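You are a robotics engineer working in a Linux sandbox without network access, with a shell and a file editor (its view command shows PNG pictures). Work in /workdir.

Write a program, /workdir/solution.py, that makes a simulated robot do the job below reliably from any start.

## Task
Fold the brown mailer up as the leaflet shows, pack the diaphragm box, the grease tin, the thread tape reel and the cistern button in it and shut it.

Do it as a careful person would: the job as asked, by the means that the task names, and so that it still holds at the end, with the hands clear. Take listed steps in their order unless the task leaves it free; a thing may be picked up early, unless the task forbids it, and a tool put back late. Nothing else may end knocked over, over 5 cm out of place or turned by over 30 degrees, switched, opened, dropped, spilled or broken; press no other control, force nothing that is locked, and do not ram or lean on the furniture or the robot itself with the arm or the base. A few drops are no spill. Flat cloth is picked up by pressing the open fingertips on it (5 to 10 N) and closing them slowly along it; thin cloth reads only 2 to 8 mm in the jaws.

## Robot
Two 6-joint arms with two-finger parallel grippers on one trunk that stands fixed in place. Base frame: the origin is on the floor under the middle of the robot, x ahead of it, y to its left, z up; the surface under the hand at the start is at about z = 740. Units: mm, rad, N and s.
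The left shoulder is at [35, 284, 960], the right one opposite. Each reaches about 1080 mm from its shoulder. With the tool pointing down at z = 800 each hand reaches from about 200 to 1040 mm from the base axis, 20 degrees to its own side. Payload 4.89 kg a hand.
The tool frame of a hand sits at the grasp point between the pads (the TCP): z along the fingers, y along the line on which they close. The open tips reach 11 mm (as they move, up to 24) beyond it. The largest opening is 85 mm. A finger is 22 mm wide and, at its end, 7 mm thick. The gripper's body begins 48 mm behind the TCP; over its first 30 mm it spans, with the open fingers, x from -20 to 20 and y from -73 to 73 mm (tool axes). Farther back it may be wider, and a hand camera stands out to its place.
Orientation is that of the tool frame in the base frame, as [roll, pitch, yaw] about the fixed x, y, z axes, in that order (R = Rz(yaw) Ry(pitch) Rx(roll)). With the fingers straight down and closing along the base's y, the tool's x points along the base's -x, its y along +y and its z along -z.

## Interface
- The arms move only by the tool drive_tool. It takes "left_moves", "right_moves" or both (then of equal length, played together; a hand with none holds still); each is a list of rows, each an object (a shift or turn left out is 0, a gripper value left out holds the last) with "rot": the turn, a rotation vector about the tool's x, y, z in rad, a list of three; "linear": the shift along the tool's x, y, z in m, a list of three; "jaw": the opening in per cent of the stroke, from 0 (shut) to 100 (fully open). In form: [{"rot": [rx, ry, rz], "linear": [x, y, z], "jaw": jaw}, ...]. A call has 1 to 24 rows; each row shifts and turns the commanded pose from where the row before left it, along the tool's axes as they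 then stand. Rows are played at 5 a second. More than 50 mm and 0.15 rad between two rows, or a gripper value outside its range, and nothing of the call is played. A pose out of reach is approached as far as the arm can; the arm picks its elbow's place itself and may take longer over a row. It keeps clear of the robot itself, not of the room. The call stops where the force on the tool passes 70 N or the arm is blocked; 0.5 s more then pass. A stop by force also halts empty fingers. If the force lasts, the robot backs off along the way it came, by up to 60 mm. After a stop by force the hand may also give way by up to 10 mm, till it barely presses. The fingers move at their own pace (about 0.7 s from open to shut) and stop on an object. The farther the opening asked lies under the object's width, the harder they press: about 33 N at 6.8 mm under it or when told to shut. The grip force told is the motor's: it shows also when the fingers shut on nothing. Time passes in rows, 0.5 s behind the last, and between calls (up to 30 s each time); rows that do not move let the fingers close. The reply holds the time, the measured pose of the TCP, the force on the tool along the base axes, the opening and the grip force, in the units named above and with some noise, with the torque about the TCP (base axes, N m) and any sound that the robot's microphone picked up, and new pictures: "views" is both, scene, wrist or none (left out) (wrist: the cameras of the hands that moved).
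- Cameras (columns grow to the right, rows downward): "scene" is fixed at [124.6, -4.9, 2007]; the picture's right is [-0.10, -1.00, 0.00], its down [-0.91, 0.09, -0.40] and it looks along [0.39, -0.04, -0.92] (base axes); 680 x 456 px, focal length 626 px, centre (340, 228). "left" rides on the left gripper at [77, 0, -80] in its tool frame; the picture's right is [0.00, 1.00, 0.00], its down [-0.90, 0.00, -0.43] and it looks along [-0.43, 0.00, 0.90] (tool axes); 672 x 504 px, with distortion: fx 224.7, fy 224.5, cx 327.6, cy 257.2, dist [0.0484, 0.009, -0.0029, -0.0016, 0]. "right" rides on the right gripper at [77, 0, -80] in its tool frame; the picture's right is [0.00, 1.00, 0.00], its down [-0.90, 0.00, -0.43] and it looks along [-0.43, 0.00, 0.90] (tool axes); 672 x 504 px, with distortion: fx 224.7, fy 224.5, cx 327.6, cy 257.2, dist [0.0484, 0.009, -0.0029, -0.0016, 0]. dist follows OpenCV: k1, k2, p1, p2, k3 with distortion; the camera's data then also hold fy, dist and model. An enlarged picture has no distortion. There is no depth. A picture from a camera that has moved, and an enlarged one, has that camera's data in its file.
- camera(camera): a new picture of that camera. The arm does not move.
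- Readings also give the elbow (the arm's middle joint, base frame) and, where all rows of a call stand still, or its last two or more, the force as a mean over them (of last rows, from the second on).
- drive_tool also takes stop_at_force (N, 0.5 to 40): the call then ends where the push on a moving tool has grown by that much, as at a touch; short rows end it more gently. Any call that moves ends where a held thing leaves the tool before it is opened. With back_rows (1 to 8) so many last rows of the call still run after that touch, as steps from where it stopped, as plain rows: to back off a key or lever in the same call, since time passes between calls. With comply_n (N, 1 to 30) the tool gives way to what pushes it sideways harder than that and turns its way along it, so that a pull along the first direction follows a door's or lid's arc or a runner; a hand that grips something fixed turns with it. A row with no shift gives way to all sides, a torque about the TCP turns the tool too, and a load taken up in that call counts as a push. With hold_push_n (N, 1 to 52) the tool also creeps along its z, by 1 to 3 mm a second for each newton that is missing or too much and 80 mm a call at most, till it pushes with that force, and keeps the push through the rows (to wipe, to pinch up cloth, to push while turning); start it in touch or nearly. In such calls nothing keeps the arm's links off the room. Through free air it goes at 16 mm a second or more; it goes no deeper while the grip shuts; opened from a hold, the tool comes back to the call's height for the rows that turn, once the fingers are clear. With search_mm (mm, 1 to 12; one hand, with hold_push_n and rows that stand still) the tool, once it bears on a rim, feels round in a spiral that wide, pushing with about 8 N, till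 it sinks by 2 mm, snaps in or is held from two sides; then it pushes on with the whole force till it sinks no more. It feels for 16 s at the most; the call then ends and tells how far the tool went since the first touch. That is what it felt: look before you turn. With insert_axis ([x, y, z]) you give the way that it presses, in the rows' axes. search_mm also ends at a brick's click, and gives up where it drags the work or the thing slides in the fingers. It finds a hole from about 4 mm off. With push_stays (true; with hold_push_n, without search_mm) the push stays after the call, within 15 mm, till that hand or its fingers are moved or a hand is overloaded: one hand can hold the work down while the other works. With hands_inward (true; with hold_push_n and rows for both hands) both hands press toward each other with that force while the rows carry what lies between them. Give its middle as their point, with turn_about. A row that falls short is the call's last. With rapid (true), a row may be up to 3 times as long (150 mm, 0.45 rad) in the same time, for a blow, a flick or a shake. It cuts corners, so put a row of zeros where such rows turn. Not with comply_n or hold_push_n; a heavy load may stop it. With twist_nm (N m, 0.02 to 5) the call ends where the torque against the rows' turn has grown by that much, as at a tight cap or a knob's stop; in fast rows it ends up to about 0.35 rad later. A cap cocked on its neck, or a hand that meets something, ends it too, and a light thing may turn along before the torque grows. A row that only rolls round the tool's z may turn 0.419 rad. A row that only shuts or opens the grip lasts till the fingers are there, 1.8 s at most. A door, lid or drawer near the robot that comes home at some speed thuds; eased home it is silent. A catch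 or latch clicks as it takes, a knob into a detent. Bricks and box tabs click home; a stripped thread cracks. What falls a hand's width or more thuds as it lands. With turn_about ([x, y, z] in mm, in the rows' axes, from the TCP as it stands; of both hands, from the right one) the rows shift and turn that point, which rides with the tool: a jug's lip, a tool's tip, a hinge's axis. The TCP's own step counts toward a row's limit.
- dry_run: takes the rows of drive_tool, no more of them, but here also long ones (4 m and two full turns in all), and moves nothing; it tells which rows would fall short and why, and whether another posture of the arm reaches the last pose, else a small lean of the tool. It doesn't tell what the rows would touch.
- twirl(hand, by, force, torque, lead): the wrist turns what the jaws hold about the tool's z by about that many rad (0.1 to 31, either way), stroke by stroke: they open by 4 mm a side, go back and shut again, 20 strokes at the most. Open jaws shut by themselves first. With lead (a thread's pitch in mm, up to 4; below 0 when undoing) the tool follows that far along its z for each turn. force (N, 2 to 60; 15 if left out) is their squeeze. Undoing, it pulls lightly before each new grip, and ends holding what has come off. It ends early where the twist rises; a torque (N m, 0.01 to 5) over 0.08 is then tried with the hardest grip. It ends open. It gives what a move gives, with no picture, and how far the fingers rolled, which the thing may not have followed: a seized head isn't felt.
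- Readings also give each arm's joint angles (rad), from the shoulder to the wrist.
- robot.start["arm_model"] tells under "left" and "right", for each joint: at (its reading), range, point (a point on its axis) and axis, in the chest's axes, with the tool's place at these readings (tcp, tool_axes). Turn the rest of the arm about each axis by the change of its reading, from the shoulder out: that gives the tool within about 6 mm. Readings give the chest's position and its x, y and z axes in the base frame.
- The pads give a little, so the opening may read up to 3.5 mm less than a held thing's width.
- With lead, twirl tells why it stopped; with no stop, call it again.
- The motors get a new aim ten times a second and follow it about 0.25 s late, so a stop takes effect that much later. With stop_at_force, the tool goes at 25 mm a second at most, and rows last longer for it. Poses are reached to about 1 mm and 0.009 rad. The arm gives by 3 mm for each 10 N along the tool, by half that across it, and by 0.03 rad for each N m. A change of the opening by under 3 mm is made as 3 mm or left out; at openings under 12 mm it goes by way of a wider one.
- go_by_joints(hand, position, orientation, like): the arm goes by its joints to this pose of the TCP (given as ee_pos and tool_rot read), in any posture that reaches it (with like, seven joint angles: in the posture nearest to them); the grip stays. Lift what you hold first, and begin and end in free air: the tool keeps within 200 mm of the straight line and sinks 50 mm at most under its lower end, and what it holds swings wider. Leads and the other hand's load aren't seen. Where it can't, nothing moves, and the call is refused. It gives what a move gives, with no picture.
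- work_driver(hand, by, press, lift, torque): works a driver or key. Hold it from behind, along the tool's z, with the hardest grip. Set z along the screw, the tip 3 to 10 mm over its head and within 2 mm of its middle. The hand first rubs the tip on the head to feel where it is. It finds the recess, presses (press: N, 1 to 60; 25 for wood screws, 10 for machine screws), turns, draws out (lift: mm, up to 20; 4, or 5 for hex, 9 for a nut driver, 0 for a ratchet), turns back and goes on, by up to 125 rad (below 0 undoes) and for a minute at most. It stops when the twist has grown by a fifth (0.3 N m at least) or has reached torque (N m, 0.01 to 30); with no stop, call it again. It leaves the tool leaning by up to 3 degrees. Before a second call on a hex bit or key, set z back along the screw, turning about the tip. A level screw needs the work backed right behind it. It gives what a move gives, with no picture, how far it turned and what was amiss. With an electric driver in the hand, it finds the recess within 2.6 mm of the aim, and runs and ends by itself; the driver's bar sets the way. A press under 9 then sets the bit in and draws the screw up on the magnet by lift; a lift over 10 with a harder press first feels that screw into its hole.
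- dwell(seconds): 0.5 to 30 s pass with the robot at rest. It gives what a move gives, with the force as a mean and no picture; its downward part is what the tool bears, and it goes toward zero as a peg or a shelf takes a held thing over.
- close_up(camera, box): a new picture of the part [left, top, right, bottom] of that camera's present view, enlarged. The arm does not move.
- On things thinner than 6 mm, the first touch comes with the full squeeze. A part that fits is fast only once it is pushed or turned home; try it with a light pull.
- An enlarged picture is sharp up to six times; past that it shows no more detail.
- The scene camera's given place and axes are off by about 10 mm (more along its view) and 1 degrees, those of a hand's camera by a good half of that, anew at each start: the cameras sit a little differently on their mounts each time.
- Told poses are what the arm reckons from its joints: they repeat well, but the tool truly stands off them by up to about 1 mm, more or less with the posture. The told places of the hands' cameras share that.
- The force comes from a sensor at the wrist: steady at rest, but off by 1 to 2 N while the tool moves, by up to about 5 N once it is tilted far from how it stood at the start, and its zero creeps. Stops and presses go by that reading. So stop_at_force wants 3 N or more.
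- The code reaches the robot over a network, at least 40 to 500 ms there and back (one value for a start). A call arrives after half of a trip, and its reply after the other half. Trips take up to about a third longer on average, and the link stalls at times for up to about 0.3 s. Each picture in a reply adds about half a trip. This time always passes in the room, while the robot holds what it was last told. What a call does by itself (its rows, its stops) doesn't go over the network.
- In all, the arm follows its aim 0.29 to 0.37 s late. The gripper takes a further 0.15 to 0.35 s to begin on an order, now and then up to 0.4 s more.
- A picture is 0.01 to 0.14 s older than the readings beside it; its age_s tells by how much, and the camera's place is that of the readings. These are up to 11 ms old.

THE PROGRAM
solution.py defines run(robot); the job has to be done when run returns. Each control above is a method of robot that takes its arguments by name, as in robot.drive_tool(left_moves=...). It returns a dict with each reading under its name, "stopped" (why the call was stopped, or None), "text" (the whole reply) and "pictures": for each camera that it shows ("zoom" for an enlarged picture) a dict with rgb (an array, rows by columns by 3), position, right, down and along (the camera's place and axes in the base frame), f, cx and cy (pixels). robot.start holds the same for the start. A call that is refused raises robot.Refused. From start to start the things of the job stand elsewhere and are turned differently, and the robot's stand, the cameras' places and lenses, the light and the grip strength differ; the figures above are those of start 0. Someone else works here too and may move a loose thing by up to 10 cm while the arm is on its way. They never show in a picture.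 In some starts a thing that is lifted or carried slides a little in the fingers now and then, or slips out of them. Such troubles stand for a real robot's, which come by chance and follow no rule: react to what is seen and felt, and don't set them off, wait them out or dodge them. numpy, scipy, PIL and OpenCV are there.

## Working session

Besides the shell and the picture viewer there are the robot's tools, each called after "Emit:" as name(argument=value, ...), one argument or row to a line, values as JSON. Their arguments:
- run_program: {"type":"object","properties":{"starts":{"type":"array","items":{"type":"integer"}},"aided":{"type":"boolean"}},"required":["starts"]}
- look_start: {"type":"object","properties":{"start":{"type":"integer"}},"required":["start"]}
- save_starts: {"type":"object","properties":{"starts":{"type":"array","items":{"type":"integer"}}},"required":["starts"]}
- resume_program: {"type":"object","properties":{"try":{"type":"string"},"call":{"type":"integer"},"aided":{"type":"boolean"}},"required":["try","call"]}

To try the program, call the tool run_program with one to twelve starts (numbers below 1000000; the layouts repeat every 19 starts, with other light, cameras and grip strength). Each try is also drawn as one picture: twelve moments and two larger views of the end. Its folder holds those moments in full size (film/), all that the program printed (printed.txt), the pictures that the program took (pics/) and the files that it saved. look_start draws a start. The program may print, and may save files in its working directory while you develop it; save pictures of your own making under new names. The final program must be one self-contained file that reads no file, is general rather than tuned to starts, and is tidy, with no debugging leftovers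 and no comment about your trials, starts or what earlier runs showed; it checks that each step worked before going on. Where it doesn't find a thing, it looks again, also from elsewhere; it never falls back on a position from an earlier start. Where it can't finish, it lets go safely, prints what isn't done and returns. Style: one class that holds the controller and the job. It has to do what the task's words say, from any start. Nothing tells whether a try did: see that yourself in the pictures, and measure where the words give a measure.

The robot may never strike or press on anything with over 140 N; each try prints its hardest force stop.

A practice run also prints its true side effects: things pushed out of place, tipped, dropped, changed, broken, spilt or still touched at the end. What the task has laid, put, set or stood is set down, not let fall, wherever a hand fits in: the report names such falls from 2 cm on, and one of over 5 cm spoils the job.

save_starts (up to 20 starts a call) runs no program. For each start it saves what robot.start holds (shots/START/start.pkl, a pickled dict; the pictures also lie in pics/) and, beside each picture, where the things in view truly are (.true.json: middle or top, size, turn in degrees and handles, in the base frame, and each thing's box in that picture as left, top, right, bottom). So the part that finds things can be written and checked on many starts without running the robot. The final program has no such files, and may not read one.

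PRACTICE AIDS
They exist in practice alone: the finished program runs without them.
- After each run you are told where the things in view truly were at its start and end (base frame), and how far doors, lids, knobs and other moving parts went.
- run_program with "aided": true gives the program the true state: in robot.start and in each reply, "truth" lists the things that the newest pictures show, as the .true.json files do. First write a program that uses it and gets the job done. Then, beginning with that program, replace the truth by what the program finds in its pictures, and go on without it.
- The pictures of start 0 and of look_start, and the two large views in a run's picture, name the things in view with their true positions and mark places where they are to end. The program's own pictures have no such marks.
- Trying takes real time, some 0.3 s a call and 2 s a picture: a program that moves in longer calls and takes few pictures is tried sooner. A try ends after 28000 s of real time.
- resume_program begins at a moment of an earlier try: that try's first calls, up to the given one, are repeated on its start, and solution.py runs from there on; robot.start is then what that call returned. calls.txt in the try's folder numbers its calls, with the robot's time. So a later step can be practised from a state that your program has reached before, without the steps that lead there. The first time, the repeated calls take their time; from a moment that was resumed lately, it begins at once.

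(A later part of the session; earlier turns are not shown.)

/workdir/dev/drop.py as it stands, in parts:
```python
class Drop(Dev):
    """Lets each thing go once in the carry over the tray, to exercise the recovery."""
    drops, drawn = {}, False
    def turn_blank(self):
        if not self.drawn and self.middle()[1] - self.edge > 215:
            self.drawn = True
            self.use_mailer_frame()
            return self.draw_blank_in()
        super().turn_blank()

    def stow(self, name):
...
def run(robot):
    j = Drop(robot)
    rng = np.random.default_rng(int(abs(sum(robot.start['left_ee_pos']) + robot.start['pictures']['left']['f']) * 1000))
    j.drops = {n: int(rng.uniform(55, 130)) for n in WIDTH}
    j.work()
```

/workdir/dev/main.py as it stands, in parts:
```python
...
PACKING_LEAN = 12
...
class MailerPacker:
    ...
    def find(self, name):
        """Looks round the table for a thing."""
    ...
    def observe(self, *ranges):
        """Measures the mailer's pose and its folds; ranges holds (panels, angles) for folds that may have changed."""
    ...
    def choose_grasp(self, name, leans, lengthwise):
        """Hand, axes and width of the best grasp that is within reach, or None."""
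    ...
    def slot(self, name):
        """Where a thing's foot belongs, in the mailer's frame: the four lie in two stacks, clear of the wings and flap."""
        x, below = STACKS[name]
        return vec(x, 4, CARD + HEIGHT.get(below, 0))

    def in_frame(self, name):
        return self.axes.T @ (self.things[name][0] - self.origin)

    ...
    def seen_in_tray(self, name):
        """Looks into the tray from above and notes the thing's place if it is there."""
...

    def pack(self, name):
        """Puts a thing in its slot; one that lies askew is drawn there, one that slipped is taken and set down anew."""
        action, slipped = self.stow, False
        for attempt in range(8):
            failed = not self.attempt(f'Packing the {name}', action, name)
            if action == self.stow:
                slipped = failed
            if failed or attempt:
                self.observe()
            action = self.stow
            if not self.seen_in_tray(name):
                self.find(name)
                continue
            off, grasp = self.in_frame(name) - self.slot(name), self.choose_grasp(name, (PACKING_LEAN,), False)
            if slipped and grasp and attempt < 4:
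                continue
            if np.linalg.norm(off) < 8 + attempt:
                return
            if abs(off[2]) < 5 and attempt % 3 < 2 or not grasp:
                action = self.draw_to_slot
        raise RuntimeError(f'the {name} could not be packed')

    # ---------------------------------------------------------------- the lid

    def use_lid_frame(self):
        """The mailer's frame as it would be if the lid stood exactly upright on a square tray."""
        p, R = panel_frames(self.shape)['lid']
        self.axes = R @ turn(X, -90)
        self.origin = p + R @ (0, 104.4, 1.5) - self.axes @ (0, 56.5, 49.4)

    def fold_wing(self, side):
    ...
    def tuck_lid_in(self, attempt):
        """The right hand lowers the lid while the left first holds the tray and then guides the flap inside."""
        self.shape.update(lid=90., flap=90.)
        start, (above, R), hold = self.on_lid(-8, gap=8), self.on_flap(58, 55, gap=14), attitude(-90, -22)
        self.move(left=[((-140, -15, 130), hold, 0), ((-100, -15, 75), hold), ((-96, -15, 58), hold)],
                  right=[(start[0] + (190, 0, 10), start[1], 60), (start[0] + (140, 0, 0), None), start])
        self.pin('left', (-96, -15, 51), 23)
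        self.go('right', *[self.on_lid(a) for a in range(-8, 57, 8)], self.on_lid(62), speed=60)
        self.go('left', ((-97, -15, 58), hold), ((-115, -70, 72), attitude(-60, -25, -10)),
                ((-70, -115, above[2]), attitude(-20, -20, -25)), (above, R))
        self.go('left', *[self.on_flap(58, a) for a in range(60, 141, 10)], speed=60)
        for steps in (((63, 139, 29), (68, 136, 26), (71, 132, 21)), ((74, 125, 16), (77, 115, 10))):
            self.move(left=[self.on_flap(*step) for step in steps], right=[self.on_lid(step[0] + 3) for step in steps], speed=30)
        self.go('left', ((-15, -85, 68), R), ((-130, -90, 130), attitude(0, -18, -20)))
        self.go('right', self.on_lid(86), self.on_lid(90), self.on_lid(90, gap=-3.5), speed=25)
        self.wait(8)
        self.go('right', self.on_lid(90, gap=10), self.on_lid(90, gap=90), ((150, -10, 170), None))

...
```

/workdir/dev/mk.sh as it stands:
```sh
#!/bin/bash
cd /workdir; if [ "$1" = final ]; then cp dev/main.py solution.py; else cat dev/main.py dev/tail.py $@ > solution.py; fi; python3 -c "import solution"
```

```bash
cd /workdir
sed -i 's/self.on_lid(90, gap=-3.5)/self.on_lid(90, gap=-4.3)/' dev/main.py; sed -i 's/rng.uniform(55, 130)/rng.uniform(45, 74)/; s/drops, drawn = {}, False/drops, drawn = {}, True/' dev/drop.py; diff dev/main.py dev/main_057.py; dev/mk.sh dev/drop.py
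```

```text
1230c1230
<         self.go('right', self.on_lid(86), self.on_lid(90), self.on_lid(90, gap=-4.3), speed=25)
---
>         self.go('right', self.on_lid(86), self.on_lid(90), self.on_lid(90, gap=-3.5), speed=25)
```

Emit:
run_program(
  starts=[164,165,166,167,168],
  aided=true,
)

```text
start 164: the program ran to its end; ended at 940 s after 523 calls; force stops 0; side effects: kit tape was dropped, not set down; grease tin was let fall 4 cm into its place; thread tape reel was let fall 7 cm into its place; picture: runs/058_start164/film.png
truly, at the start (base frame, mm): brown mailer middle [625.0, 6.0, 741.0], turned -133.0 degrees; diaphragm box middle [695.0, 236.0, 749.0], turned -75.0 degrees; brown mailer inside top [628.0, 3.0, 743.0], turned -133.0 degrees; grease tin middle [573.0, 292.0, 749.0], turned 169.0 degrees; thread tape reel middle [582.0, -243.0, 748.0], turned 117.0 degrees; cistern button middle [707.0, -316.0, 749.0], turned -132.0 degrees; brown mailer right lid wing middle [676.0, -177.0, 741.0], turned to 0.0 degrees (shut 90.0, open 0.0); brown mailer right back ear middle [605.0, -132.0, 741.0], turned to 0.0 degrees (shut 90.0, open 0.0); brown mailer right inner wall middle [508.0, -120.0, 741.0], turned to 0.0 degrees (shut 90.0, open 0.0); brown mailer right wall top middle [527.0, -100.0, 741.0], turned to 0.0 degrees (shut 90.0, open 0.0); brown mailer right outer wall middle [545.0, -80.0, 741.0], turned to -0.0 degrees (shut 90.0, open 0.0); brown mailer lid middle [742.0, -103.0, 741.0], turned to -0.0 degrees (shut 90.0, open 0.0); brown mailer tuck flap middle [797.0, -154.0, 741.0], turned to 0.0 degrees (shut 90.0, open 0.0); brown mailer back wall middle [684.0, -49.0, 741.0], turned to -0.0 degrees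 (shut 90.0, open 0.0); brown mailer left front ear middle [645.0, 143.0, 741.0], turned to -0.0 degrees (shut 90.0, open 0.0); brown mailer left inner wall middle [742.0, 131.0, 741.0], turned to 0.0 degrees (shut 90.0, open 0.0)
truly, at the end (base frame, mm): brown mailer middle [539.0, 42.0, 741.0], turned -89.0 degrees; brown mailer left wall top middle [537.0, 132.0, 789.0], turned to 90.8 degrees (shut 90.0, open 0.0); brown mailer right wall top middle [540.0, -48.0, 790.0], turned to 90.3 degrees (shut 90.0, open 0.0); brown mailer left outer wall middle [537.0, 136.0, 766.0], turned to 89.4 degrees (shut 90.0, open 0.0); brown mailer right outer wall middle [540.0, -52.0, 766.0], turned to 89.4 degrees (shut 90.0, open 0.0); brown mailer right lid wing middle [539.0, -38.0, 772.0], turned to 97.7 degrees (shut 90.0, open 0.0); brown mailer left lid wing middle [537.0, 120.0, 772.0], turned to 103.1 degrees (shut 90.0, open 0.0); brown mailer left inner wall middle [537.0, 128.0, 766.0], turned to 88.4 degrees (shut 90.0, open 0.0); brown mailer right inner wall middle [540.0, -44.0, 766.0], turned to 88.8 degrees (shut 90.0, open 0.0); brown mailer lid middle [539.0, 42.0, 789.0], turned to 89.6 degrees (shut 90.0, open 0.0); brown mailer tuck flap middle [485.0, 41.0, 767.0], turned to 89.9 degrees (shut 90.0, open 0.0); brown mailer front wall middle [482.0, 41.0, 765.0], turned to 89.2 degrees (shut 90.0, open 0.0); brown mailer back wall middle [595.0, 43.0, 766.0], turned to 91.3 degrees (shut 90.0, open 0.0)
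truly, parts that move: brown mailer right lid wing turns from 90 (shut) to 0 (open) degrees: 0 at the start, -35.8 to 172 on the way, 97.7 at the end; brown mailer right back ear turns from 90 (shut) to 0 (open) degrees: 0 at the start, -76.1 to 158.2 on the way, 89.5 at the end; brown mailer right inner wall turns from 90 (shut) to 0 (open) degrees: 0 at the start, 0 to 109 on the way, 88.8 at the end; brown mailer right wall top turns from 90 (shut) to 0 (open) degrees: 0 at the start, 0 to 98.2 on the way, 90.3 at the end; brown mailer right outer wall turns from 90 (shut) to 0 (open) degrees: -0 at the start, -0 to 90.6 on the way, 89.4 at the end; brown mailer lid turns from 90 (shut) to 0 (open) degrees: -0 at the start, -2.3 to 89.6 on the way, 89.6 at the end; brown mailer tuck flap turns from 90 (shut) to 0 (open) degrees: 0 at the start, 0 to 118.7 on the way, 89.9 at the end; brown mailer back wall turns from 90 (shut) to 0 (open) degrees: -0 at the start, -0.3 to 161.6 on the way, 91.3 at the end
Packing the diaphragm box: let go
Packing the grease tin: let go
Packing the thread tape reel: let go
Packing the cistern button: let go
The mailer is folded, packed and shut.

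start 165: the program ran to its end; ended at 1407 s after 695 calls; force stops 0; side effects: kit diaphragms was dropped, not set down; kit tape was dropped, not set down; diaphragm box was let fall 7 cm into its place; thread tape reel was let fall 7 cm into its place; cistern button was let fall 4 cm into its place; picture: runs/058_start165/film.png
truly, at the start (base frame, mm): brown mailer middle [744.0, 148.0, 741.0], turned 90.0 degrees; diaphragm box middle [572.0, 350.0, 749.0], turned 135.0 degrees; brown mailer inside top [740.0, 148.0, 743.0], turned 90.0 degrees; grease tin middle [652.0, 369.0, 749.0], turned -75.0 degrees; thread tape reel middle [592.0, -140.0, 748.0], turned -53.0 degrees; cistern button middle [607.0, -253.0, 749.0], turned 26.0 degrees; brown mailer left lid wing middle [583.0, 49.0, 741.0], turned to 0.0 degrees (shut 90.0, open 0.0); brown mailer left back ear middle [665.0, 34.0, 741.0], turned to 0.0 degrees (shut 90.0, open 0.0); brown mailer right inner wall middle [745.0, 320.0, 741.0], turned to 0.0 degrees (shut 90.0, open 0.0); brown mailer right wall top middle [745.0, 293.0, 741.0], turned to 0.0 degrees (shut 90.0, open 0.0); brown mailer right back ear middle [665.0, 263.0, 741.0], turned to 0.0 degrees (shut 90.0, open 0.0); brown mailer right outer wall middle [745.0, 266.0, 741.0], turned to -0.0 degrees (shut 90.0, open 0.0); brown mailer left inner wall middle [744.0, -24.0, 741.0], turned to 0.0 degrees (shut 90.0, open 0.0); brown mailer left wall top middle [744.0, 3.0, 741.0], turned to 0.0 degrees (shut 90.0, open 0.0); brown mailer right lid wing middle [583.0, 247.0, 741.0], turned to 0.0 degrees (shut 90.0, open 0.0); brown mailer left outer wall middle [744.0, 31.0, 741.0], turned to -0.0 degrees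 (shut 90.0, open 0.0)
truly, at the end (base frame, mm): brown mailer middle [530.0, 79.0, 741.0], turned -107.0 degrees; brown mailer right wall top middle [505.0, -7.0, 789.0], turned to 93.6 degrees (shut 90.0, open 0.0); brown mailer left wall top middle [556.0, 166.0, 789.0], turned to 92.4 degrees (shut 90.0, open 0.0); brown mailer right outer wall middle [504.0, -10.0, 766.0], turned to 89.4 degrees (shut 90.0, open 0.0); brown mailer right lid wing middle [506.0, 2.0, 772.0], turned to 94.3 degrees (shut 90.0, open 0.0); brown mailer right inner wall middle [506.0, -3.0, 766.0], turned to 85.6 degrees (shut 90.0, open 0.0); brown mailer left outer wall middle [557.0, 169.0, 766.0], turned to 89.4 degrees (shut 90.0, open 0.0); brown mailer left lid wing middle [551.0, 155.0, 772.0], turned to 103.0 degrees (shut 90.0, open 0.0); brown mailer left inner wall middle [555.0, 162.0, 766.0], turned to 86.7 degrees (shut 90.0, open 0.0); brown mailer lid middle [531.0, 79.0, 789.0], turned to 89.3 degrees (shut 90.0, open 0.0); brown mailer tuck flap middle [479.0, 94.0, 768.0], turned to 90.2 degrees (shut 90.0, open 0.0); brown mailer front wall middle [476.0, 96.0, 765.0], turned to 89.1 degrees (shut 90.0, open 0.0); brown mailer back wall middle [584.0, 63.0, 766.0], turned to 91.4 degrees (shut 90.0, open 0.0)
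truly, parts that move: brown mailer left lid wing turns from 90 (shut) to 0 (open) degrees: 0 at the start, -35.3 to 172 on the way, 103 at the end; brown mailer left back ear turns from 90 (shut) to 0 (open) degrees: 0 at the start, -77.6 to 158.6 on the way, 89.5 at the end; brown mailer right inner wall turns from 90 (shut) to 0 (open) degrees: 0 at the start, 0 to 109.4 on the way, 85.6 at the end; brown mailer right wall top turns from 90 (shut) to 0 (open) degrees: 0 at the start, 0 to 98.8 on the way, 93.6 at the end; brown mailer right back ear turns from 90 (shut) to 0 (open) degrees: 0 at the start, -77.6 to 158.1 on the way, 89.5 at the end; brown mailer right outer wall turns from 90 (shut) to 0 (open) degrees: -0 at the start, -0 to 90.6 on the way, 89.4 at the end; brown mailer left inner wall turns from 90 (shut) to 0 (open) degrees: 0 at the start, 0 to 109.2 on the way, 86.7 at the end; brown mailer left wall top turns from 90 (shut) to 0 (open) degrees: 0 at the start, -0.6 to 99.1 on the way, 92.4 at the end
Packing the diaphragm box: let go
Packing the diaphragm box: the diaphragm box could not be taken
Packing the diaphragm box: the diaphragm box could not be taken
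Packing the diaphragm box: the diaphragm box could not be taken
Packing the grease tin: let go
Packing the grease tin: the grease tin could not be taken
Packing the thread tape reel: let go
Packing the cistern button: let go
The mailer is folded, packed and shut.

start 166: the program ran to its end; ended at 1117 s after 658 calls; force stops 0; side effects: kit diaphragms was dropped, not set down; diaphragm box was let fall 5 cm into its place; grease tin was let fall 5 cm into its place; thread tape reel was let fall 3 cm into its place; picture: runs/058_start166/film.png
truly, at the start (base frame, mm): brown mailer middle [536.0, 13.0, 741.0], turned -83.0 degrees; diaphragm box middle [611.0, 294.0, 749.0], turned 132.0 degrees; brown mailer inside top [540.0, 13.0, 743.0], turned -83.0 degrees; grease tin middle [477.0, 226.0, 749.0], turned 18.0 degrees; thread tape reel middle [580.0, -389.0, 748.0], turned -153.0 degrees; cistern button middle [706.0, -204.0, 749.0], turned 130.0 degrees; brown mailer right inner wall middle [556.0, -158.0, 741.0], turned to 0.0 degrees (shut 90.0, open 0.0); brown mailer right wall top middle [553.0, -131.0, 741.0], turned to 0.0 degrees (shut 90.0, open 0.0); brown mailer right outer wall middle [550.0, -104.0, 741.0], turned to 0.0 degrees (shut 90.0, open 0.0); brown mailer right back ear middle [628.0, -92.0, 741.0], turned to 0.0 degrees (shut 90.0, open 0.0); brown mailer right front ear middle [471.0, -110.0, 741.0], turned to -0.0 degrees (shut 90.0, open 0.0); brown mailer left inner wall middle [517.0, 183.0, 741.0], turned to 0.0 degrees (shut 90.0, open 0.0); brown mailer left wall top middle [520.0, 156.0, 741.0], turned to 0.0 degrees (shut 90.0, open 0.0); brown mailer left back ear middle [602.0, 135.0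, 741.0], turned to 0.0 degrees (shut 90.0, open 0.0); brown mailer left outer wall middle [523.0, 129.0, 741.0], turned to 0.0 degrees (shut 90.0, open 0.0); brown mailer right lid wing middle [708.0, -67.0, 741.0], turned to 0.0 degrees (shut 90.0, open 0.0)
truly, at the end (base frame, mm): brown mailer middle [434.0, 158.0, 741.0], turned -62.0 degrees; diaphragm box middle [422.0, 190.0, 752.0], turned -152.0 degrees; brown mailer inside top [438.0, 160.0, 743.0], turned -62.0 degrees; grease tin middle [425.0, 190.0, 771.0], turned 14.0 degrees; cistern button middle [708.0, -240.0, 749.0], turned 115.0 degrees; brown mailer tuck flap middle [488.0, 187.0, 920.0], turned to -0.1 degrees (shut 90.0, open 0.0); brown mailer left lid wing middle [442.0, 275.0, 846.0], turned to -11.8 degrees (shut 90.0, open 0.0); brown mailer lid middle [486.0, 186.0, 844.0], turned to -1.4 degrees (shut 90.0, open 0.0); brown mailer back wall middle [484.0, 185.0, 766.0], turned to 89.4 degrees (shut 90.0, open 0.0); brown mailer right lid wing middle [537.0, 101.0, 846.0], turned to -15.7 degrees (shut 90.0, open 0.0); brown mailer left wall top middle [391.0, 237.0, 789.0], turned to 93.7 degrees (shut 90.0, open 0.0); brown mailer left outer wall middle [390.0, 240.0, 766.0], turned to 89.4 degrees (shut 90.0, open 0.0)
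truly, parts that move: brown mailer right inner wall turns from 90 (shut) to 0 (open) degrees: 0 at the start, 0 to 109.3 on the way, 86.1 at the end; brown mailer right wall top turns from 90 (shut) to 0 (open) degrees: 0 at the start, 0 to 98.9 on the way, 93.1 at the end; brown mailer right outer wall turns from 90 (shut) to 0 (open) degrees: 0 at the start, -0.1 to 90.6 on the way, 89.4 at the end; brown mailer right back ear turns from 90 (shut) to 0 (open) degrees: 0 at the start, -77.8 to 159.8 on the way, 89.5 at the end; brown mailer right front ear turns from 90 (shut) to 0 (open) degrees: -0 at the start, -78.9 to 159.3 on the way, 89.5 at the end; brown mailer left inner wall turns from 90 (shut) to 0 (open) degrees: 0 at the start, 0 to 109 on the way, 85.4 at the end; brown mailer left wall top turns from 90 (shut) to 0 (open) degrees: 0 at the start, -0.5 to 99.2 on the way, 93.7 at the end; brown mailer left back ear turns from 90 (shut) to 0 (open) degrees: 0 at the start, -77.8 to 159.9 on the way, 89.5 at the end
Packing the diaphragm box: let go
Packing the diaphragm box: the diaphragm box could not be set aside
Packing the grease tin: let go
Packing the thread tape reel: let go
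Packing the thread tape reel: the thread tape reel could not be taken
Packing the thread tape reel: the thread tape reel could not be taken
Packing the thread tape reel: the thread tape reel could not be taken
Packing the thread tape reel: the thread tape reel was not found
Packing the thread tape reel: the move was refused (row 1 steps farther than a row can; nothing moved)
Stopped: the thread tape reel was not found. Not done: pack the thread tape reel; pack the cistern button; fold the wings and the flap; shut the lid

start 167: the program ran to its end; ended at 1153 s after 633 calls; force stops 0; side effects: kit diaphragms was dropped, not set down; kit button was dropped, not set down; diaphragm box was let fall 7 cm into its place; grease tin was let fall 4 cm into its place; cistern button was let fall 5 cm into its place; picture: runs/058_start167/film.png
truly, at the start (base frame, mm): brown mailer middle [652.0, 53.0, 741.0], turned 45.0 degrees; diaphragm box middle [588.0, 404.0, 749.0], turned -43.0 degrees; brown mailer inside top [649.0, 56.0, 743.0], turned 45.0 degrees; grease tin middle [767.0, 320.0, 749.0], turned -39.0 degrees; thread tape reel middle [736.0, -323.0, 748.0], turned -17.0 degrees; cistern button middle [745.0, -129.0, 749.0], turned 138.0 degrees; brown mailer left front ear middle [628.0, -84.0, 741.0], turned to -0.0 degrees (shut 90.0, open 0.0); brown mailer left inner wall middle [531.0, -69.0, 741.0], turned to 0.0 degrees (shut 90.0, open 0.0); brown mailer left wall top middle [550.0, -50.0, 741.0], turned to 0.0 degrees (shut 90.0, open 0.0); brown mailer left outer wall middle [569.0, -31.0, 741.0], turned to 0.0 degrees (shut 90.0, open 0.0); brown mailer right lid wing middle [606.0, 237.0, 741.0], turned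 to 0.0 degrees (shut 90.0, open 0.0); brown mailer front wall middle [709.0, -3.0, 741.0], turned to 0.0 degrees (shut 90.0, open 0.0); brown mailer right back ear middle [676.0, 190.0, 741.0], turned to 0.0 degrees (shut 90.0, open 0.0); brown mailer left back ear middle [515.0, 27.0, 741.0], turned to 0.0 degrees (shut 90.0, open 0.0); brown mailer right inner wall middle [772.0, 175.0, 741.0], turned to 0.0 degrees (shut 90.0, open 0.0); brown mailer right wall top middle [753.0, 156.0, 741.0], turned to 0.0 degrees (shut 90.0, open 0.0)
truly, at the end (base frame, mm): brown mailer right wall top middle [575.0, -30.0, 790.0], turned to 90.5 degrees (shut 90.0, open 0.0); brown mailer left wall top middle [576.0, 151.0, 790.0], turned to 90.3 degrees (shut 90.0, open 0.0); brown mailer right outer wall middle [575.0, -33.0, 766.0], turned to 89.4 degrees (shut 90.0, open 0.0); brown mailer left outer wall middle [576.0, 154.0, 766.0], turned to 89.4 degrees (shut 90.0, open 0.0); brown mailer right lid wing middle [575.0, -21.0, 771.0], turned to 93.1 degrees (shut 90.0, open 0.0); brown mailer right inner wall middle [575.0, -26.0, 766.0], turned to 88.7 degrees (shut 90.0, open 0.0); brown mailer left inner wall middle [576.0, 147.0, 766.0], turned to 88.9 degrees (shut 90.0, open 0.0); brown mailer left lid wing middle [575.0, 138.0, 771.0], turned to 102.9 degrees (shut 90.0, open 0.0); brown mailer lid middle [576.0, 60.0, 788.0], turned to 90.5 degrees (shut 90.0, open 0.0); brown mailer tuck flap middle [522.0, 60.0, 766.0], turned to 89.0 degrees (shut 90.0, open 0.0); brown mailer front wall middle [519.0, 60.0, 765.0], turned to 89.2 degrees (shut 90.0, open 0.0); brown mailer back wall middle [632.0, 60.0, 766.0], turned to 91.3 degrees (shut 90.0, open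 0.0); leaflet middle [985.0, -60.0, 873.0], turned -107.0 degrees
truly, parts that move: brown mailer left front ear turns from 90 (shut) to 0 (open) degrees: -0 at the start, -78.9 to 159.3 on the way, 89.5 at the end; brown mailer left inner wall turns from 90 (shut) to 0 (open) degrees: 0 at the start, 0 to 108.9 on the way, 88.9 at the end; brown mailer left wall top turns from 90 (shut) to 0 (open) degrees: 0 at the start, -0.6 to 99.3 on the way, 90.3 at the end; brown mailer left outer wall turns from 90 (shut) to 0 (open) degrees: 0 at the start, -0.1 to 90.6 on the way, 89.4 at the end; brown mailer right lid wing turns from 90 (shut) to 0 (open) degrees: 0 at the start, -35.8 to 172 on the way, 93.1 at the end; brown mailer front wall turns from 90 (shut) to 0 (open) degrees: 0 at the start, -2.9 to 160.8 on the way, 89.2 at the end; brown mailer right back ear turns from 90 (shut) to 0 (open) degrees: 0 at the start, -77 to 159.3 on the way, 89.5 at the end; brown mailer left back ear turns from 90 (shut) to 0 (open) degrees: 0 at the start, -77 to 159.9 on the way, 89.5 at the end
Packing the diaphragm box: let go
Packing the diaphragm box: the diaphragm box could not be taken
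Packing the diaphragm box: the diaphragm box could not be taken
Packing the diaphragm box: the diaphragm box could not be taken
Packing the grease tin: let go
Packing the thread tape reel: let go
Packing the cistern button: let go
The mailer is folded, packed and shut.

start 168: the program ran to its end; ended at 1137 s after 614 calls; force stops 0; side effects: kit diaphragms was dropped, not set down; kit tape was dropped, not set down; kit button was dropped, not set down; diaphragm box was let fall 5 cm into its place; thread tape reel was let fall 7 cm into its place; cistern button was let fall 6 cm into its place; picture: runs/058_start168/film.png
truly, at the start (base frame, mm): brown mailer middle [668.0, 69.0, 741.0], turned 153.0 degrees; diaphragm box middle [744.0, 221.0, 749.0], turned 110.0 degrees; brown mailer inside top [666.0, 66.0, 743.0], turned 153.0 degrees; grease tin middle [604.0, 350.0, 749.0], turned -111.0 degrees; thread tape reel middle [786.0, -165.0, 748.0], turned 9.0 degrees; cistern button middle [688.0, -311.0, 749.0], turned 122.0 degrees; brown mailer right front ear middle [602.0, 191.0, 741.0], turned to -0.0 degrees (shut 90.0, open 0.0); brown mailer tuck flap middle [562.0, -140.0, 741.0], turned to 0.0 degrees (shut 90.0, open 0.0); brown mailer right inner wall middle [515.0, 147.0, 741.0], turned to 0.0 degrees (shut 90.0, open 0.0); brown mailer lid middle [596.0, -73.0, 741.0], turned to -0.0 degrees (shut 90.0, open 0.0); brown mailer right wall top middle [539.0, 134.0, 741.0], turned to 0.0 degrees (shut 90.0, open 0.0); brown mailer right outer wall middle [563.0, 122.0, 741.0], turned to -0.0 degrees (shut 90.0, open 0.0); brown mailer right lid wing middle [507.0, -30.0, 741.0], turned to 0.0 degrees (shut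 90.0, open 0.0); brown mailer front wall middle [704.0, 141.0, 741.0], turned to 0.0 degrees (shut 90.0, open 0.0); brown mailer left lid wing middle [684.0, -120.0, 741.0], turned to 0.0 degrees (shut 90.0, open 0.0); brown mailer back wall middle [632.0, -3.0, 741.0], turned to -0.0 degrees (shut 90.0, open 0.0)
truly, at the end (base frame, mm): brown mailer middle [523.0, 59.0, 741.0], turned -90.0 degrees; diaphragm box middle [527.0, 97.0, 752.0], turned 180.0 degrees; brown mailer inside top [527.0, 59.0, 743.0], turned -90.0 degrees; grease tin middle [526.0, 95.0, 771.0], turned -170.0 degrees; thread tape reel middle [519.0, 31.0, 751.0], turned 23.0 degrees; cistern button middle [517.0, -10.0, 766.0], turned 153.0 degrees; brown mailer left lid wing middle [586.0, 158.0, 846.0], turned to -11.9 degrees (shut 90.0, open 0.0); brown mailer right lid wing middle [587.0, -40.0, 846.0], turned to -13.3 degrees (shut 90.0, open 0.0); brown mailer left wall top middle [523.0, 149.0, 789.0], turned to 91.1 degrees (shut 90.0, open 0.0); brown mailer tuck flap middle [585.0, 59.0, 920.0], turned to 0.0 degrees (shut 90.0, open 0.0); brown mailer right wall top middle [524.0, -31.0, 789.0], turned to 91.0 degrees (shut 90.0, open 0.0); brown mailer left inner wall middle [523.0, 145.0, 766.0], turned to 88.1 degrees (shut 90.0, open 0.0)
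truly, parts that move: brown mailer right front ear turns from 90 (shut) to 0 (open) degrees: -0 at the start, -78.9 to 160.9 on the way, 89.5 at the end; brown mailer tuck flap turns from 90 (shut) to 0 (open) degrees: 0 at the start, 0 to 0 on the way, 0 at the end; brown mailer right inner wall turns from 90 (shut) to 0 (open) degrees: 0 at the start, 0 to 109.1 on the way, 88.1 at the end; brown mailer lid turns from 90 (shut) to 0 (open) degrees: -0 at the start, -2.1 to 5.7 on the way, -1.4 at the end; brown mailer right wall top turns from 90 (shut) to 0 (open) degrees: 0 at the start, 0 to 98.8 on the way, 91 at the end; brown mailer right outer wall turns from 90 (shut) to 0 (open) degrees: -0 at the start, -0 to 90.6 on the way, 89.4 at the end; brown mailer right lid wing turns from 90 (shut) to 0 (open) degrees: 0 at the start, -35.9 to 14.3 on the way, -13.3 at the end; brown mailer front wall turns from 90 (shut) to 0 (open) degrees: 0 at the start, -3.3 to 161.2 on the way, 89.4 at the end
Packing the diaphragm box: let go
Packing the diaphragm box: the diaphragm box could not be taken
Packing the diaphragm box: the diaphragm box could not be taken
Packing the diaphragm box: the diaphragm box could not be taken
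Packing the grease tin: let go
Packing the thread tape reel: let go
Packing the cistern button: let go
Stopped: the cistern button was not found. Not done: pack the cistern button; fold the wings and the flap; shut the lid
```

```bash
cd /workdir; for s in 164 167; do echo == $s; awk '/DROP/{f=1} f' runs/058_start$s/log.txt | grep -v "WITHDRAW\|ERROR in stow let\|press" | sed 's/observe \(L[0-9]* q=[0-9.]* ([^)]*)\).*/observe \1/; s/  */ /g' | cut -c1-130 | head -48; done
```

```text
== 164
550 DROP diaphragm box 59
554 STATE diap[-25 2 12] tilt 0
564 observe L32 q=1.00 (-42,91.0,0.2)
572 spot diap L34 0.90 [-67 92 3] err [-0. -1. 0.] 
572 STATE diap[-25 2 12] tilt 0
572 stow diaphragm box
576 spot diap L35 0.88 [-67 92 3] err [-1. -1. 0.] 
591 down diap [-0.6 -0.7 1. ]
597 observe L36 q=0.99 (-42,91.1,0.2)
608 spot diap L38 0.87 [-79 95 3] err [-0. -1. 0.] 
608 STATE diap[-37 5 12] tilt 0
608 stow grease tin
611 spot grea L39 0.93 [-361 149 0] err [-1. -1. 0.] 
618 DROP grease tin 64
622 STATE diap[-37 4 12] tilt 0 grea[-53 17 31] tilt 0
632 observe L40 q=0.99 (-42,91.0,0.1)
640 spot grea L42 0.91 [-95 107 22] err [-1. -1. 0.] 
640 STATE diap[-37 4 12] tilt 0 grea[-53 17 31] tilt 0
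640 stow grease tin
644 spot grea L43 0.95 [-97 113 22] err [-3. 2. -4.] tilt 5
659 down grea [0.5 0.2 4.6]
666 observe L44 q=0.99 (-44,115.2,1.3)
675 spot grea L46 0.93 [-78 102 22] err [-1. -1. 0.] 
675 STATE diap[-36 5 12] tilt 0 grea[-35 -11 31] tilt 0
675 draw_to_slot grease tin
696 observe L47 q=0.98 (-44,115.4,1.4)
705 spot grea L49 0.93 [-79 118 22] err [-0. -0. 0.] 
705 STATE diap[-36 6 12] tilt 0 grea[-35 5 31] tilt 0
705 stow thread tape reel
708 spot thre L50 0.92 [289 159 0] err [-1. 0. 0.] 
715 DROP thread tape reel 60
719 STATE diap[-36 6 12] tilt 0 grea[-35 5 31] tilt 0 thre[38 -2 11] tilt 0
726 observe L51 q=0.99 (-44,115.6,1.3)
735 spot thre L53 0.84 [ -6 114 3] err [-0. 1. 0.] 
735 STATE diap[-36 5 12] tilt 0 grea[-35 4 31] tilt 0 thre[38 -2 11] tilt 0
735 stow thread tape reel
738 spot thre L54 0.87 [ -5 113 3] err [ 0. -0. 0.] 
753 down thre [-0. -0.6 -1.5]
760 observe L55 q=0.98 (-44,115.3,1.4)
770 spot thre L57 0.85 [-11 120 3] err [-0. 1. 0.] 
770 STATE diap[-36 6 12] tilt 0 grea[-35 5 31] tilt 0 thre[33 4 11] tilt 0
770 stow cistern button
773 spot cist L58 0.91 [315 288 0] err [-1. 0. 0.] 
780 DROP cistern button 64
784 STATE diap[-36 6 12] tilt 0 grea[-35 5 31] tilt 0 thre[33 4 11] tilt 0 cist[54 -4 29] tilt 0
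792 observe L59 q=0.99 (-43,115.4,1.3)
800 spot cist L61 0.86 [ 9 114 20] err [-1. 1. 0.] 
800 STATE diap[-36 5 12] tilt 0 grea[-35 4 31] tilt 0 thre[33 4 11] tilt 0 cist[53 -4 29] tilt 0
== 167
530 DROP diaphragm box 61
534 STATE diap[-48 -2 12] tilt 0
544 observe L27 q=0.97 (-50,91.5,0.1)
555 spot diap L29 0.88 [-97 90 3] err [1. 0. 0.] 
555 STATE diap[-48 -1 12] tilt 0
555 draw_to_slot diaphragm box
580 observe L30 q=0.98 (-50,91.9,0.1)
589 spot diap L32 0.89 [-88 95 3] err [0. 0. 0.] 
589 STATE diap[-39 3 12] tilt 0
589 stow diaphragm box
593 spot diap L33 0.90 [-88 95 3] err [0. 0. 0.] 
601 spot diap L34 0.90 [-90 94 3] err [-0. -1. 0.] 
608 spot diap L35 0.90 [-90 95 3] err [1. 0. 0.] 
616 spot diap L36 0.90 [-90 94 3] err [ 0. -1. 0.] 
624 spot diap L37 0.90 [-91 95 3] err [1. 0. 0.] 
631 spot diap L38 0.90 [-92 94 3] err [-0. -1. 0.] 
636 ERROR in stow the diaphragm box could not be taken
644 observe L39 q=0.98 (-55,91.5,-0.6)
653 spot diap L41 0.87 [-93 94 3] err [-0. -0. 0.] 
653 STATE diap[-38 3 12] tilt 0
653 stow diaphragm box
657 spot diap L42 0.91 [-93 94 3] err [-0. -1. 0.] 
665 spot diap L43 0.91 [-94 94 3] err [ 0. -0. 0.] 
672 spot diap L44 0.90 [-96 94 3] err [-0. -0. 0.] 
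680 spot diap L45 0.90 [-97 94 3] err [-1. 1. 0.] 
687 spot diap L46 0.91 [-98 94 3] err [ 1. -0. 0.] 
694 spot diap L47 0.91 [-98 94 3] err [ 1. -0. 0.] 
700 ERROR in stow the diaphragm box could not be taken
708 observe L48 q=0.98 (-61,90.9,-1.4)
718 spot diap L50 0.87 [-99 94 3] err [ 1. -1. 0.] 
718 STATE diap[-39 3 12] tilt 0
718 stow diaphragm box
722 spot diap L51 0.90 [-99 94 3] err [ 1. -0. 0.] 
730 spot diap L52 0.91 [-99 94 3] err [ 0. -1. 0.] 
737 spot diap L53 0.90 [-99 94 3] err [ 0. -0. 0.] 
744 spot diap L54 0.90 [-100 94 3] err [ 0. -0. 0.] 
752 spot diap L55 0.91 [-100 94 3] err [ 0. -0. 0.] 
759 spot diap L56 0.91 [-101 94 3] err [-0. -0. 0.] 
764 ERROR in stow the diaphragm box could not be taken
775 observe L57 q=0.98 (-64,90.9,-1.7)
785 spot diap L59 0.87 [-101 94 3] err [ 0. -0. 0.] 
785 STATE diap[-38 3 12] tilt 0
785 stow grease tin
790 spot grea L60 0.93 [-320 296 0] err [-0. 1. 0.] 
798 DROP grease tin 52
801 STATE diap[-38 3 12] tilt 0 grea[-40 7 31] tilt 0
811 observe L61 q=0.98 (-64,90.7,-1.7)
820 spot grea L63 0.92 [-102 99 22] err [0. 0. 0.] 
```

```bash
cd /workdir; f() { grep -v "WITHDRAW\|ERROR in stow let" | sed 's/observe \(L[0-9]* q=[0-9.]* ([^)]*)\).*/observe \1/; s/  */ /g; s/ tilt 0//g' | cut -c1-140; }; echo == 168; awk '/DROP thread/{f=1} f' runs/058_start168/log.txt | f; echo == 166; awk '/DROP/{f=1} f' runs/058_start166/log.txt | f | grep -v "spot.*0\.[89]\|press" | head -60
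```

```text
== 168
940 DROP thread tape reel 62
944 STATE diap[-37 5 12] grea[-36 6 31] thre[43 -2 11]
954 observe L74 q=0.99 (-64,92.2,-1.3)
964 spot thre L76 0.89 [-21 89 3] err [-0. 0. 0.] 
964 STATE diap[-37 4 12] grea[-36 5 31] thre[43 -2 11]
964 stow thread tape reel
968 spot thre L77 0.90 [-21 90 3] err [-0. 0. 0.] 
976 spot thre L78 0.90 [-19 93 3] err [-1. 0. 0.] 
983 spot thre L79 0.91 [-19 96 3] err [-1. 1. 0.] 
990 spot thre L80 0.90 [-17 98 3] err [-1. 0. 0.] 
998 spot thre L81 0.91 [-17 99 3] err [-1. 1. 0.] 
1005 spot thre L82 0.91 [-16 100 3] err [-1. 1. 0.] 
1021 down thre [ 0.4 -0.9 1. ]
1030 observe L83 q=0.99 (-59,103.2,0.4)
1040 spot thre L85 0.89 [-30 95 3] err [-1. 2. 0.] 
1040 STATE diap[-38 4 12] grea[-36 3 31] thre[ 30 -10 11]
1040 draw_to_slot thread tape reel
1047 press l 23 21N z=40.4 clicks 2
1050 press r 9 -0N z=17.7 clicks 2
1064 observe L86 q=0.99 (-59,103.6,0.5)
1074 spot thre L88 0.88 [-27 101 3] err [-1. 2. 0.] 
1074 STATE diap[-38 4 12] grea[-36 3 31] thre[32 -4 11]
1074 stow cistern button
1077 spot cist L89 0.89 [310 270 0] err [-1. 2. 0.] 
1085 DROP cistern button 70
1089 STATE diap[-38 4 12] grea[-36 3 31] thre[28 -4 11] cist[69 -7 26] tilt 74
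1098 observe L90 q=0.99 (-59,103.7,0.4)
1108 spot cist L92 0.28 NOT SEEN err None tilt 74
1108 STATE diap[-38 4 12] grea[-36 3 31] thre[28 -4 11] cist[69 -7 26] tilt 74
1108 find cistern button
1136 ERROR in find the cistern button was not found
== 166
544 DROP diaphragm box 69
548 STATE diap[-51 -4 12]
557 observe L28 q=0.99 (-51,92.4,-0.2)
566 STATE diap[-51 -4 12]
566 draw_to_slot diaphragm box
589 observe L31 q=0.99 (-51,92.9,-0.3)
598 STATE diap[-43 1 12]
598 stow diaphragm box
614 park diaphragm box
614 ERROR in park the diaphragm box could not be set aside
614 ERROR in stow the diaphragm box could not be set aside
622 observe L36 q=1.00 (-60,92.6,-1.3)
631 STATE diap[-41 1 12]
631 stow diaphragm box
651 down diap [0.5 0.6 1. ]
658 observe L40 q=0.99 (-62,92.4,-1.3)
667 STATE diap[-34 3 12]
667 stow grease tin
678 DROP grease tin 57
682 STATE diap[-34 3 12] grea[-40 -3 31]
693 observe L44 q=0.99 (-62,92.3,-1.4)
702 STATE diap[-34 3 12] grea[-40 -3 31]
702 stow grease tin
721 down grea [ 0.5 -0.6 1.6]
728 observe L48 q=0.99 (-61,92.4,-1.3)
737 STATE diap[-35 3 12] grea[-36 3 31]
737 stow thread tape reel
748 DROP thread tape reel 66
752 STATE diap[-35 3 12] grea[-36 3 31] thre[52 -4 11]
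762 observe L52 q=0.99 (-62,92.4,-1.4)
771 STATE diap[-35 3 12] grea[-36 3 31] thre[53 -4 11]
771 stow thread tape reel
815 ERROR in stow the thread tape reel could not be taken
823 REALIGN right 3.7 0.4
825 observe L61 q=0.99 (-81,90.4,12.2)
830 REALIGN left 2.7 0.3
834 STATE diap[-34 2 12] grea[-34 2 31] thre[55 -8 11]
834 stow thread tape reel
853 REALIGN right 2.6 0.3
876 spot thre L69 0.72 [-21 110 3] err [-3. 1. 0.] 
880 ERROR in stow the thread tape reel could not be taken
888 REALIGN right 2.6 0.3
889 observe L70 q=0.98 (-79,73.0,19.0)
898 STATE diap[-35 2 12] grea[-36 3 31] thre[55 -7 11]
898 stow thread tape reel
909 REALIGN right 3.0 0.5
932 spot thre L77 0.68 [-37 89 3] err [-1. 1. 0.] 
935 spot thre L78 0.60 [-38 88 3] err [-2. 0. 0.] 
939 ERROR in stow the thread tape reel could not be taken
949 observe L79 q=0.98 (-88,42.5,29.7)
959 STATE diap[-34 2 12] grea[-35 5 31] thre[55 -8 11]
959 stow thread tape reel
970 spot thre L83 0.41 NOT SEEN err None 
970 find thread tape reel
995 ERROR in find the thread tape reel was not found
995 ERROR in stow the thread tape reel was not found
1002 observe L90 q=0.98 (-105,25.5,27.5)
1011 STATE diap[-34 3 12] grea[-34 5 31] thre[57 -9 11]
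1011 draw_to_slot thread tape reel
1014 TEXT left hand out of reach, approached as far as the arm can: row 7 (row 7: the arm would meet the robot's body; short by 2.0 mm and 0
```

```bash
cd /workdir; python3 - <<'E'
import re,glob,numpy as np
goal={'diap':(-36,4),'grea':(-36,4),'thre':(33,4),'cist':(33,4)}
for f in sorted(glob.glob('runs/05[68]_*/log.txt')):
    last={};pend=None;press=''
    for l in open(f):
        if 'STATE' in l:
            st={n:np.array(p.split(),float) for n,p in re.findall(r'(\w{4})\[(.*?)\]',l)}
            if pend and pend in st and pend in last:
                w=np.array(goal[pend])-last[pend][:2]; g=st[pend][:2]-last[pend][:2]
                print(f[5:17],pend,last[pend][:2],'->',st[pend][:2],'eff %.2f'%(g@w/(w@w+1e-9)),press)
            pend=None; last=st
        m=re.search(r'\d draw_to_slot (\w{4})',l)
        if m: pend=m.group(1)
        m=re.search(r'press \w 9 (.*) clicks',l)
        if m: press=m.group(1)
E
```

```text
056_start133 diap [-57.  -2.] -> [-44.   4.] eff 0.65 9N z=21.7
056_start133 grea [-58.  -2.] -> [-35.   4.] eff 1.04 8N z=40.0
056_start133 cist [40. -3.] -> [34.  3.] eff 0.86 10N z=39.1
056_start137 diap [-46.   0.] -> [-40.   4.] eff 0.66 10N z=21.1
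056_start137 grea [-49.  -2.] -> [-36.   5.] eff 1.03 8N z=39.6
056_start139 diap [-49.   0.] -> [-41.   4.] eff 0.65 9N z=21.1
056_start139 thre [15. -1.] -> [28. -2.] eff 0.66 0N z=17.7
056_start140 diap [-54.  -3.] -> [-44.   2.] eff 0.58 8N z=21.1
056_start140 grea [-46.  -6.] -> [-37.   4.] eff 0.95 10N z=39.5
056_start144 diap [-52.   2.] -> [-42.   5.] eff 0.64 8N z=21.4
056_start145 diap [-43.  -3.] -> [-39.   2.] eff 0.64 9N z=21.6
056_start145 grea [-54.  -2.] -> [-36.   4.] eff 1.00 9N z=40.1
056_start145 thre [54. -4.] -> [39. -5.] eff 0.61 0N z=17.7
056_start145 thre [39. -5.] -> [39. -4.] eff 0.08 0N z=17.7
056_start145 cist [58. -6.] -> [33.  3.] eff 0.99 8N z=37.6
056_start150 diap [-45.  -1.] -> [-41.   2.] eff 0.48 9N z=21.2
056_start150 grea [-46.   9.] -> [-36.   3.] eff 1.04 10N z=40.6
056_start150 thre [53. -1.] -> [39. -2.] eff 0.65 0N z=17.7
058_start164 grea [-35. -11.] -> [-35.   5.] eff 1.06 8N z=40.0
058_start165 diap [-55.  -1.] -> [-45.   4.] eff 0.56 9N z=21.2
058_start165 thre [23.  9.] -> [31.  2.] eff 0.92 -0N z=17.7
058_start166 diap [-51.  -4.] -> [-43.   1.] eff 0.55 10N z=21.6
058_start166 thre [57. -9.] -> [57. -8.] eff 0.02 10N z=21.6
058_start167 diap [-48.  -1.] -> [-39.   3.] eff 0.76 8N z=19.9
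058_start167 thre [29. -7.] -> [30. -5.] eff 0.19 -0N z=17.7
058_start168 diap [-50.   0.] -> [-40.   4.] eff 0.74 9N z=21.0
058_start168 thre [ 30. -10.] -> [32. -4.] eff 0.44 -0N z=17.7
```

```bash
cd /workdir; python3 - <<'E'
s=open('dev/main.py').read()
old=s[s.index("    def pack(self, name):"):s.index("    # ---------------------------------------------------------------- the lid")]
new='''    def pack(self, name):
        """Puts a thing in its slot. One that lies askew in the tray is drawn there, as an open hand hardly fits in."""
        action = self.stow
        for attempt in range(8):
            if not self.attempt(f'Packing the {name}', action, name) or attempt:
                self.observe()
            action = self.stow
            if not self.seen_in_tray(name):
                self.find(name)
                continue
            off = self.in_frame(name) - self.slot(name)
            if np.linalg.norm(off) < 8 + attempt:
                return
            if abs(off[2]) < 5 or not self.choose_grasp(name, (PACKING_LEAN,), False):
                action = self.draw_to_slot
        raise RuntimeError(f'the {name} could not be packed')

'''
open('dev/main.py','w').write(s.replace(old,new))
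E
cp dev/main.py dev/main_059.py; diff dev/main_055.py dev/main_059.py; dev/mk.sh final; cmp solution.py dev/main_059.py && echo final
```

```text
1137a1138
>         """Puts a thing in its slot. One that lies askew in the tray is drawn there, as an open hand hardly fits in."""
1149c1150
<             if abs(off[2]) < 5 and attempt % 3 < 2 or not self.choose_grasp(name, (PACKING_LEAN,), False):
---
>             if abs(off[2]) < 5 or not self.choose_grasp(name, (PACKING_LEAN,), False):
1224c1225
<         self.go('right', self.on_lid(86), self.on_lid(90), self.on_lid(90, gap=-3.5), speed=25)
---
>         self.go('right', self.on_lid(86), self.on_lid(90), self.on_lid(90, gap=-4.3), speed=25)
final
```

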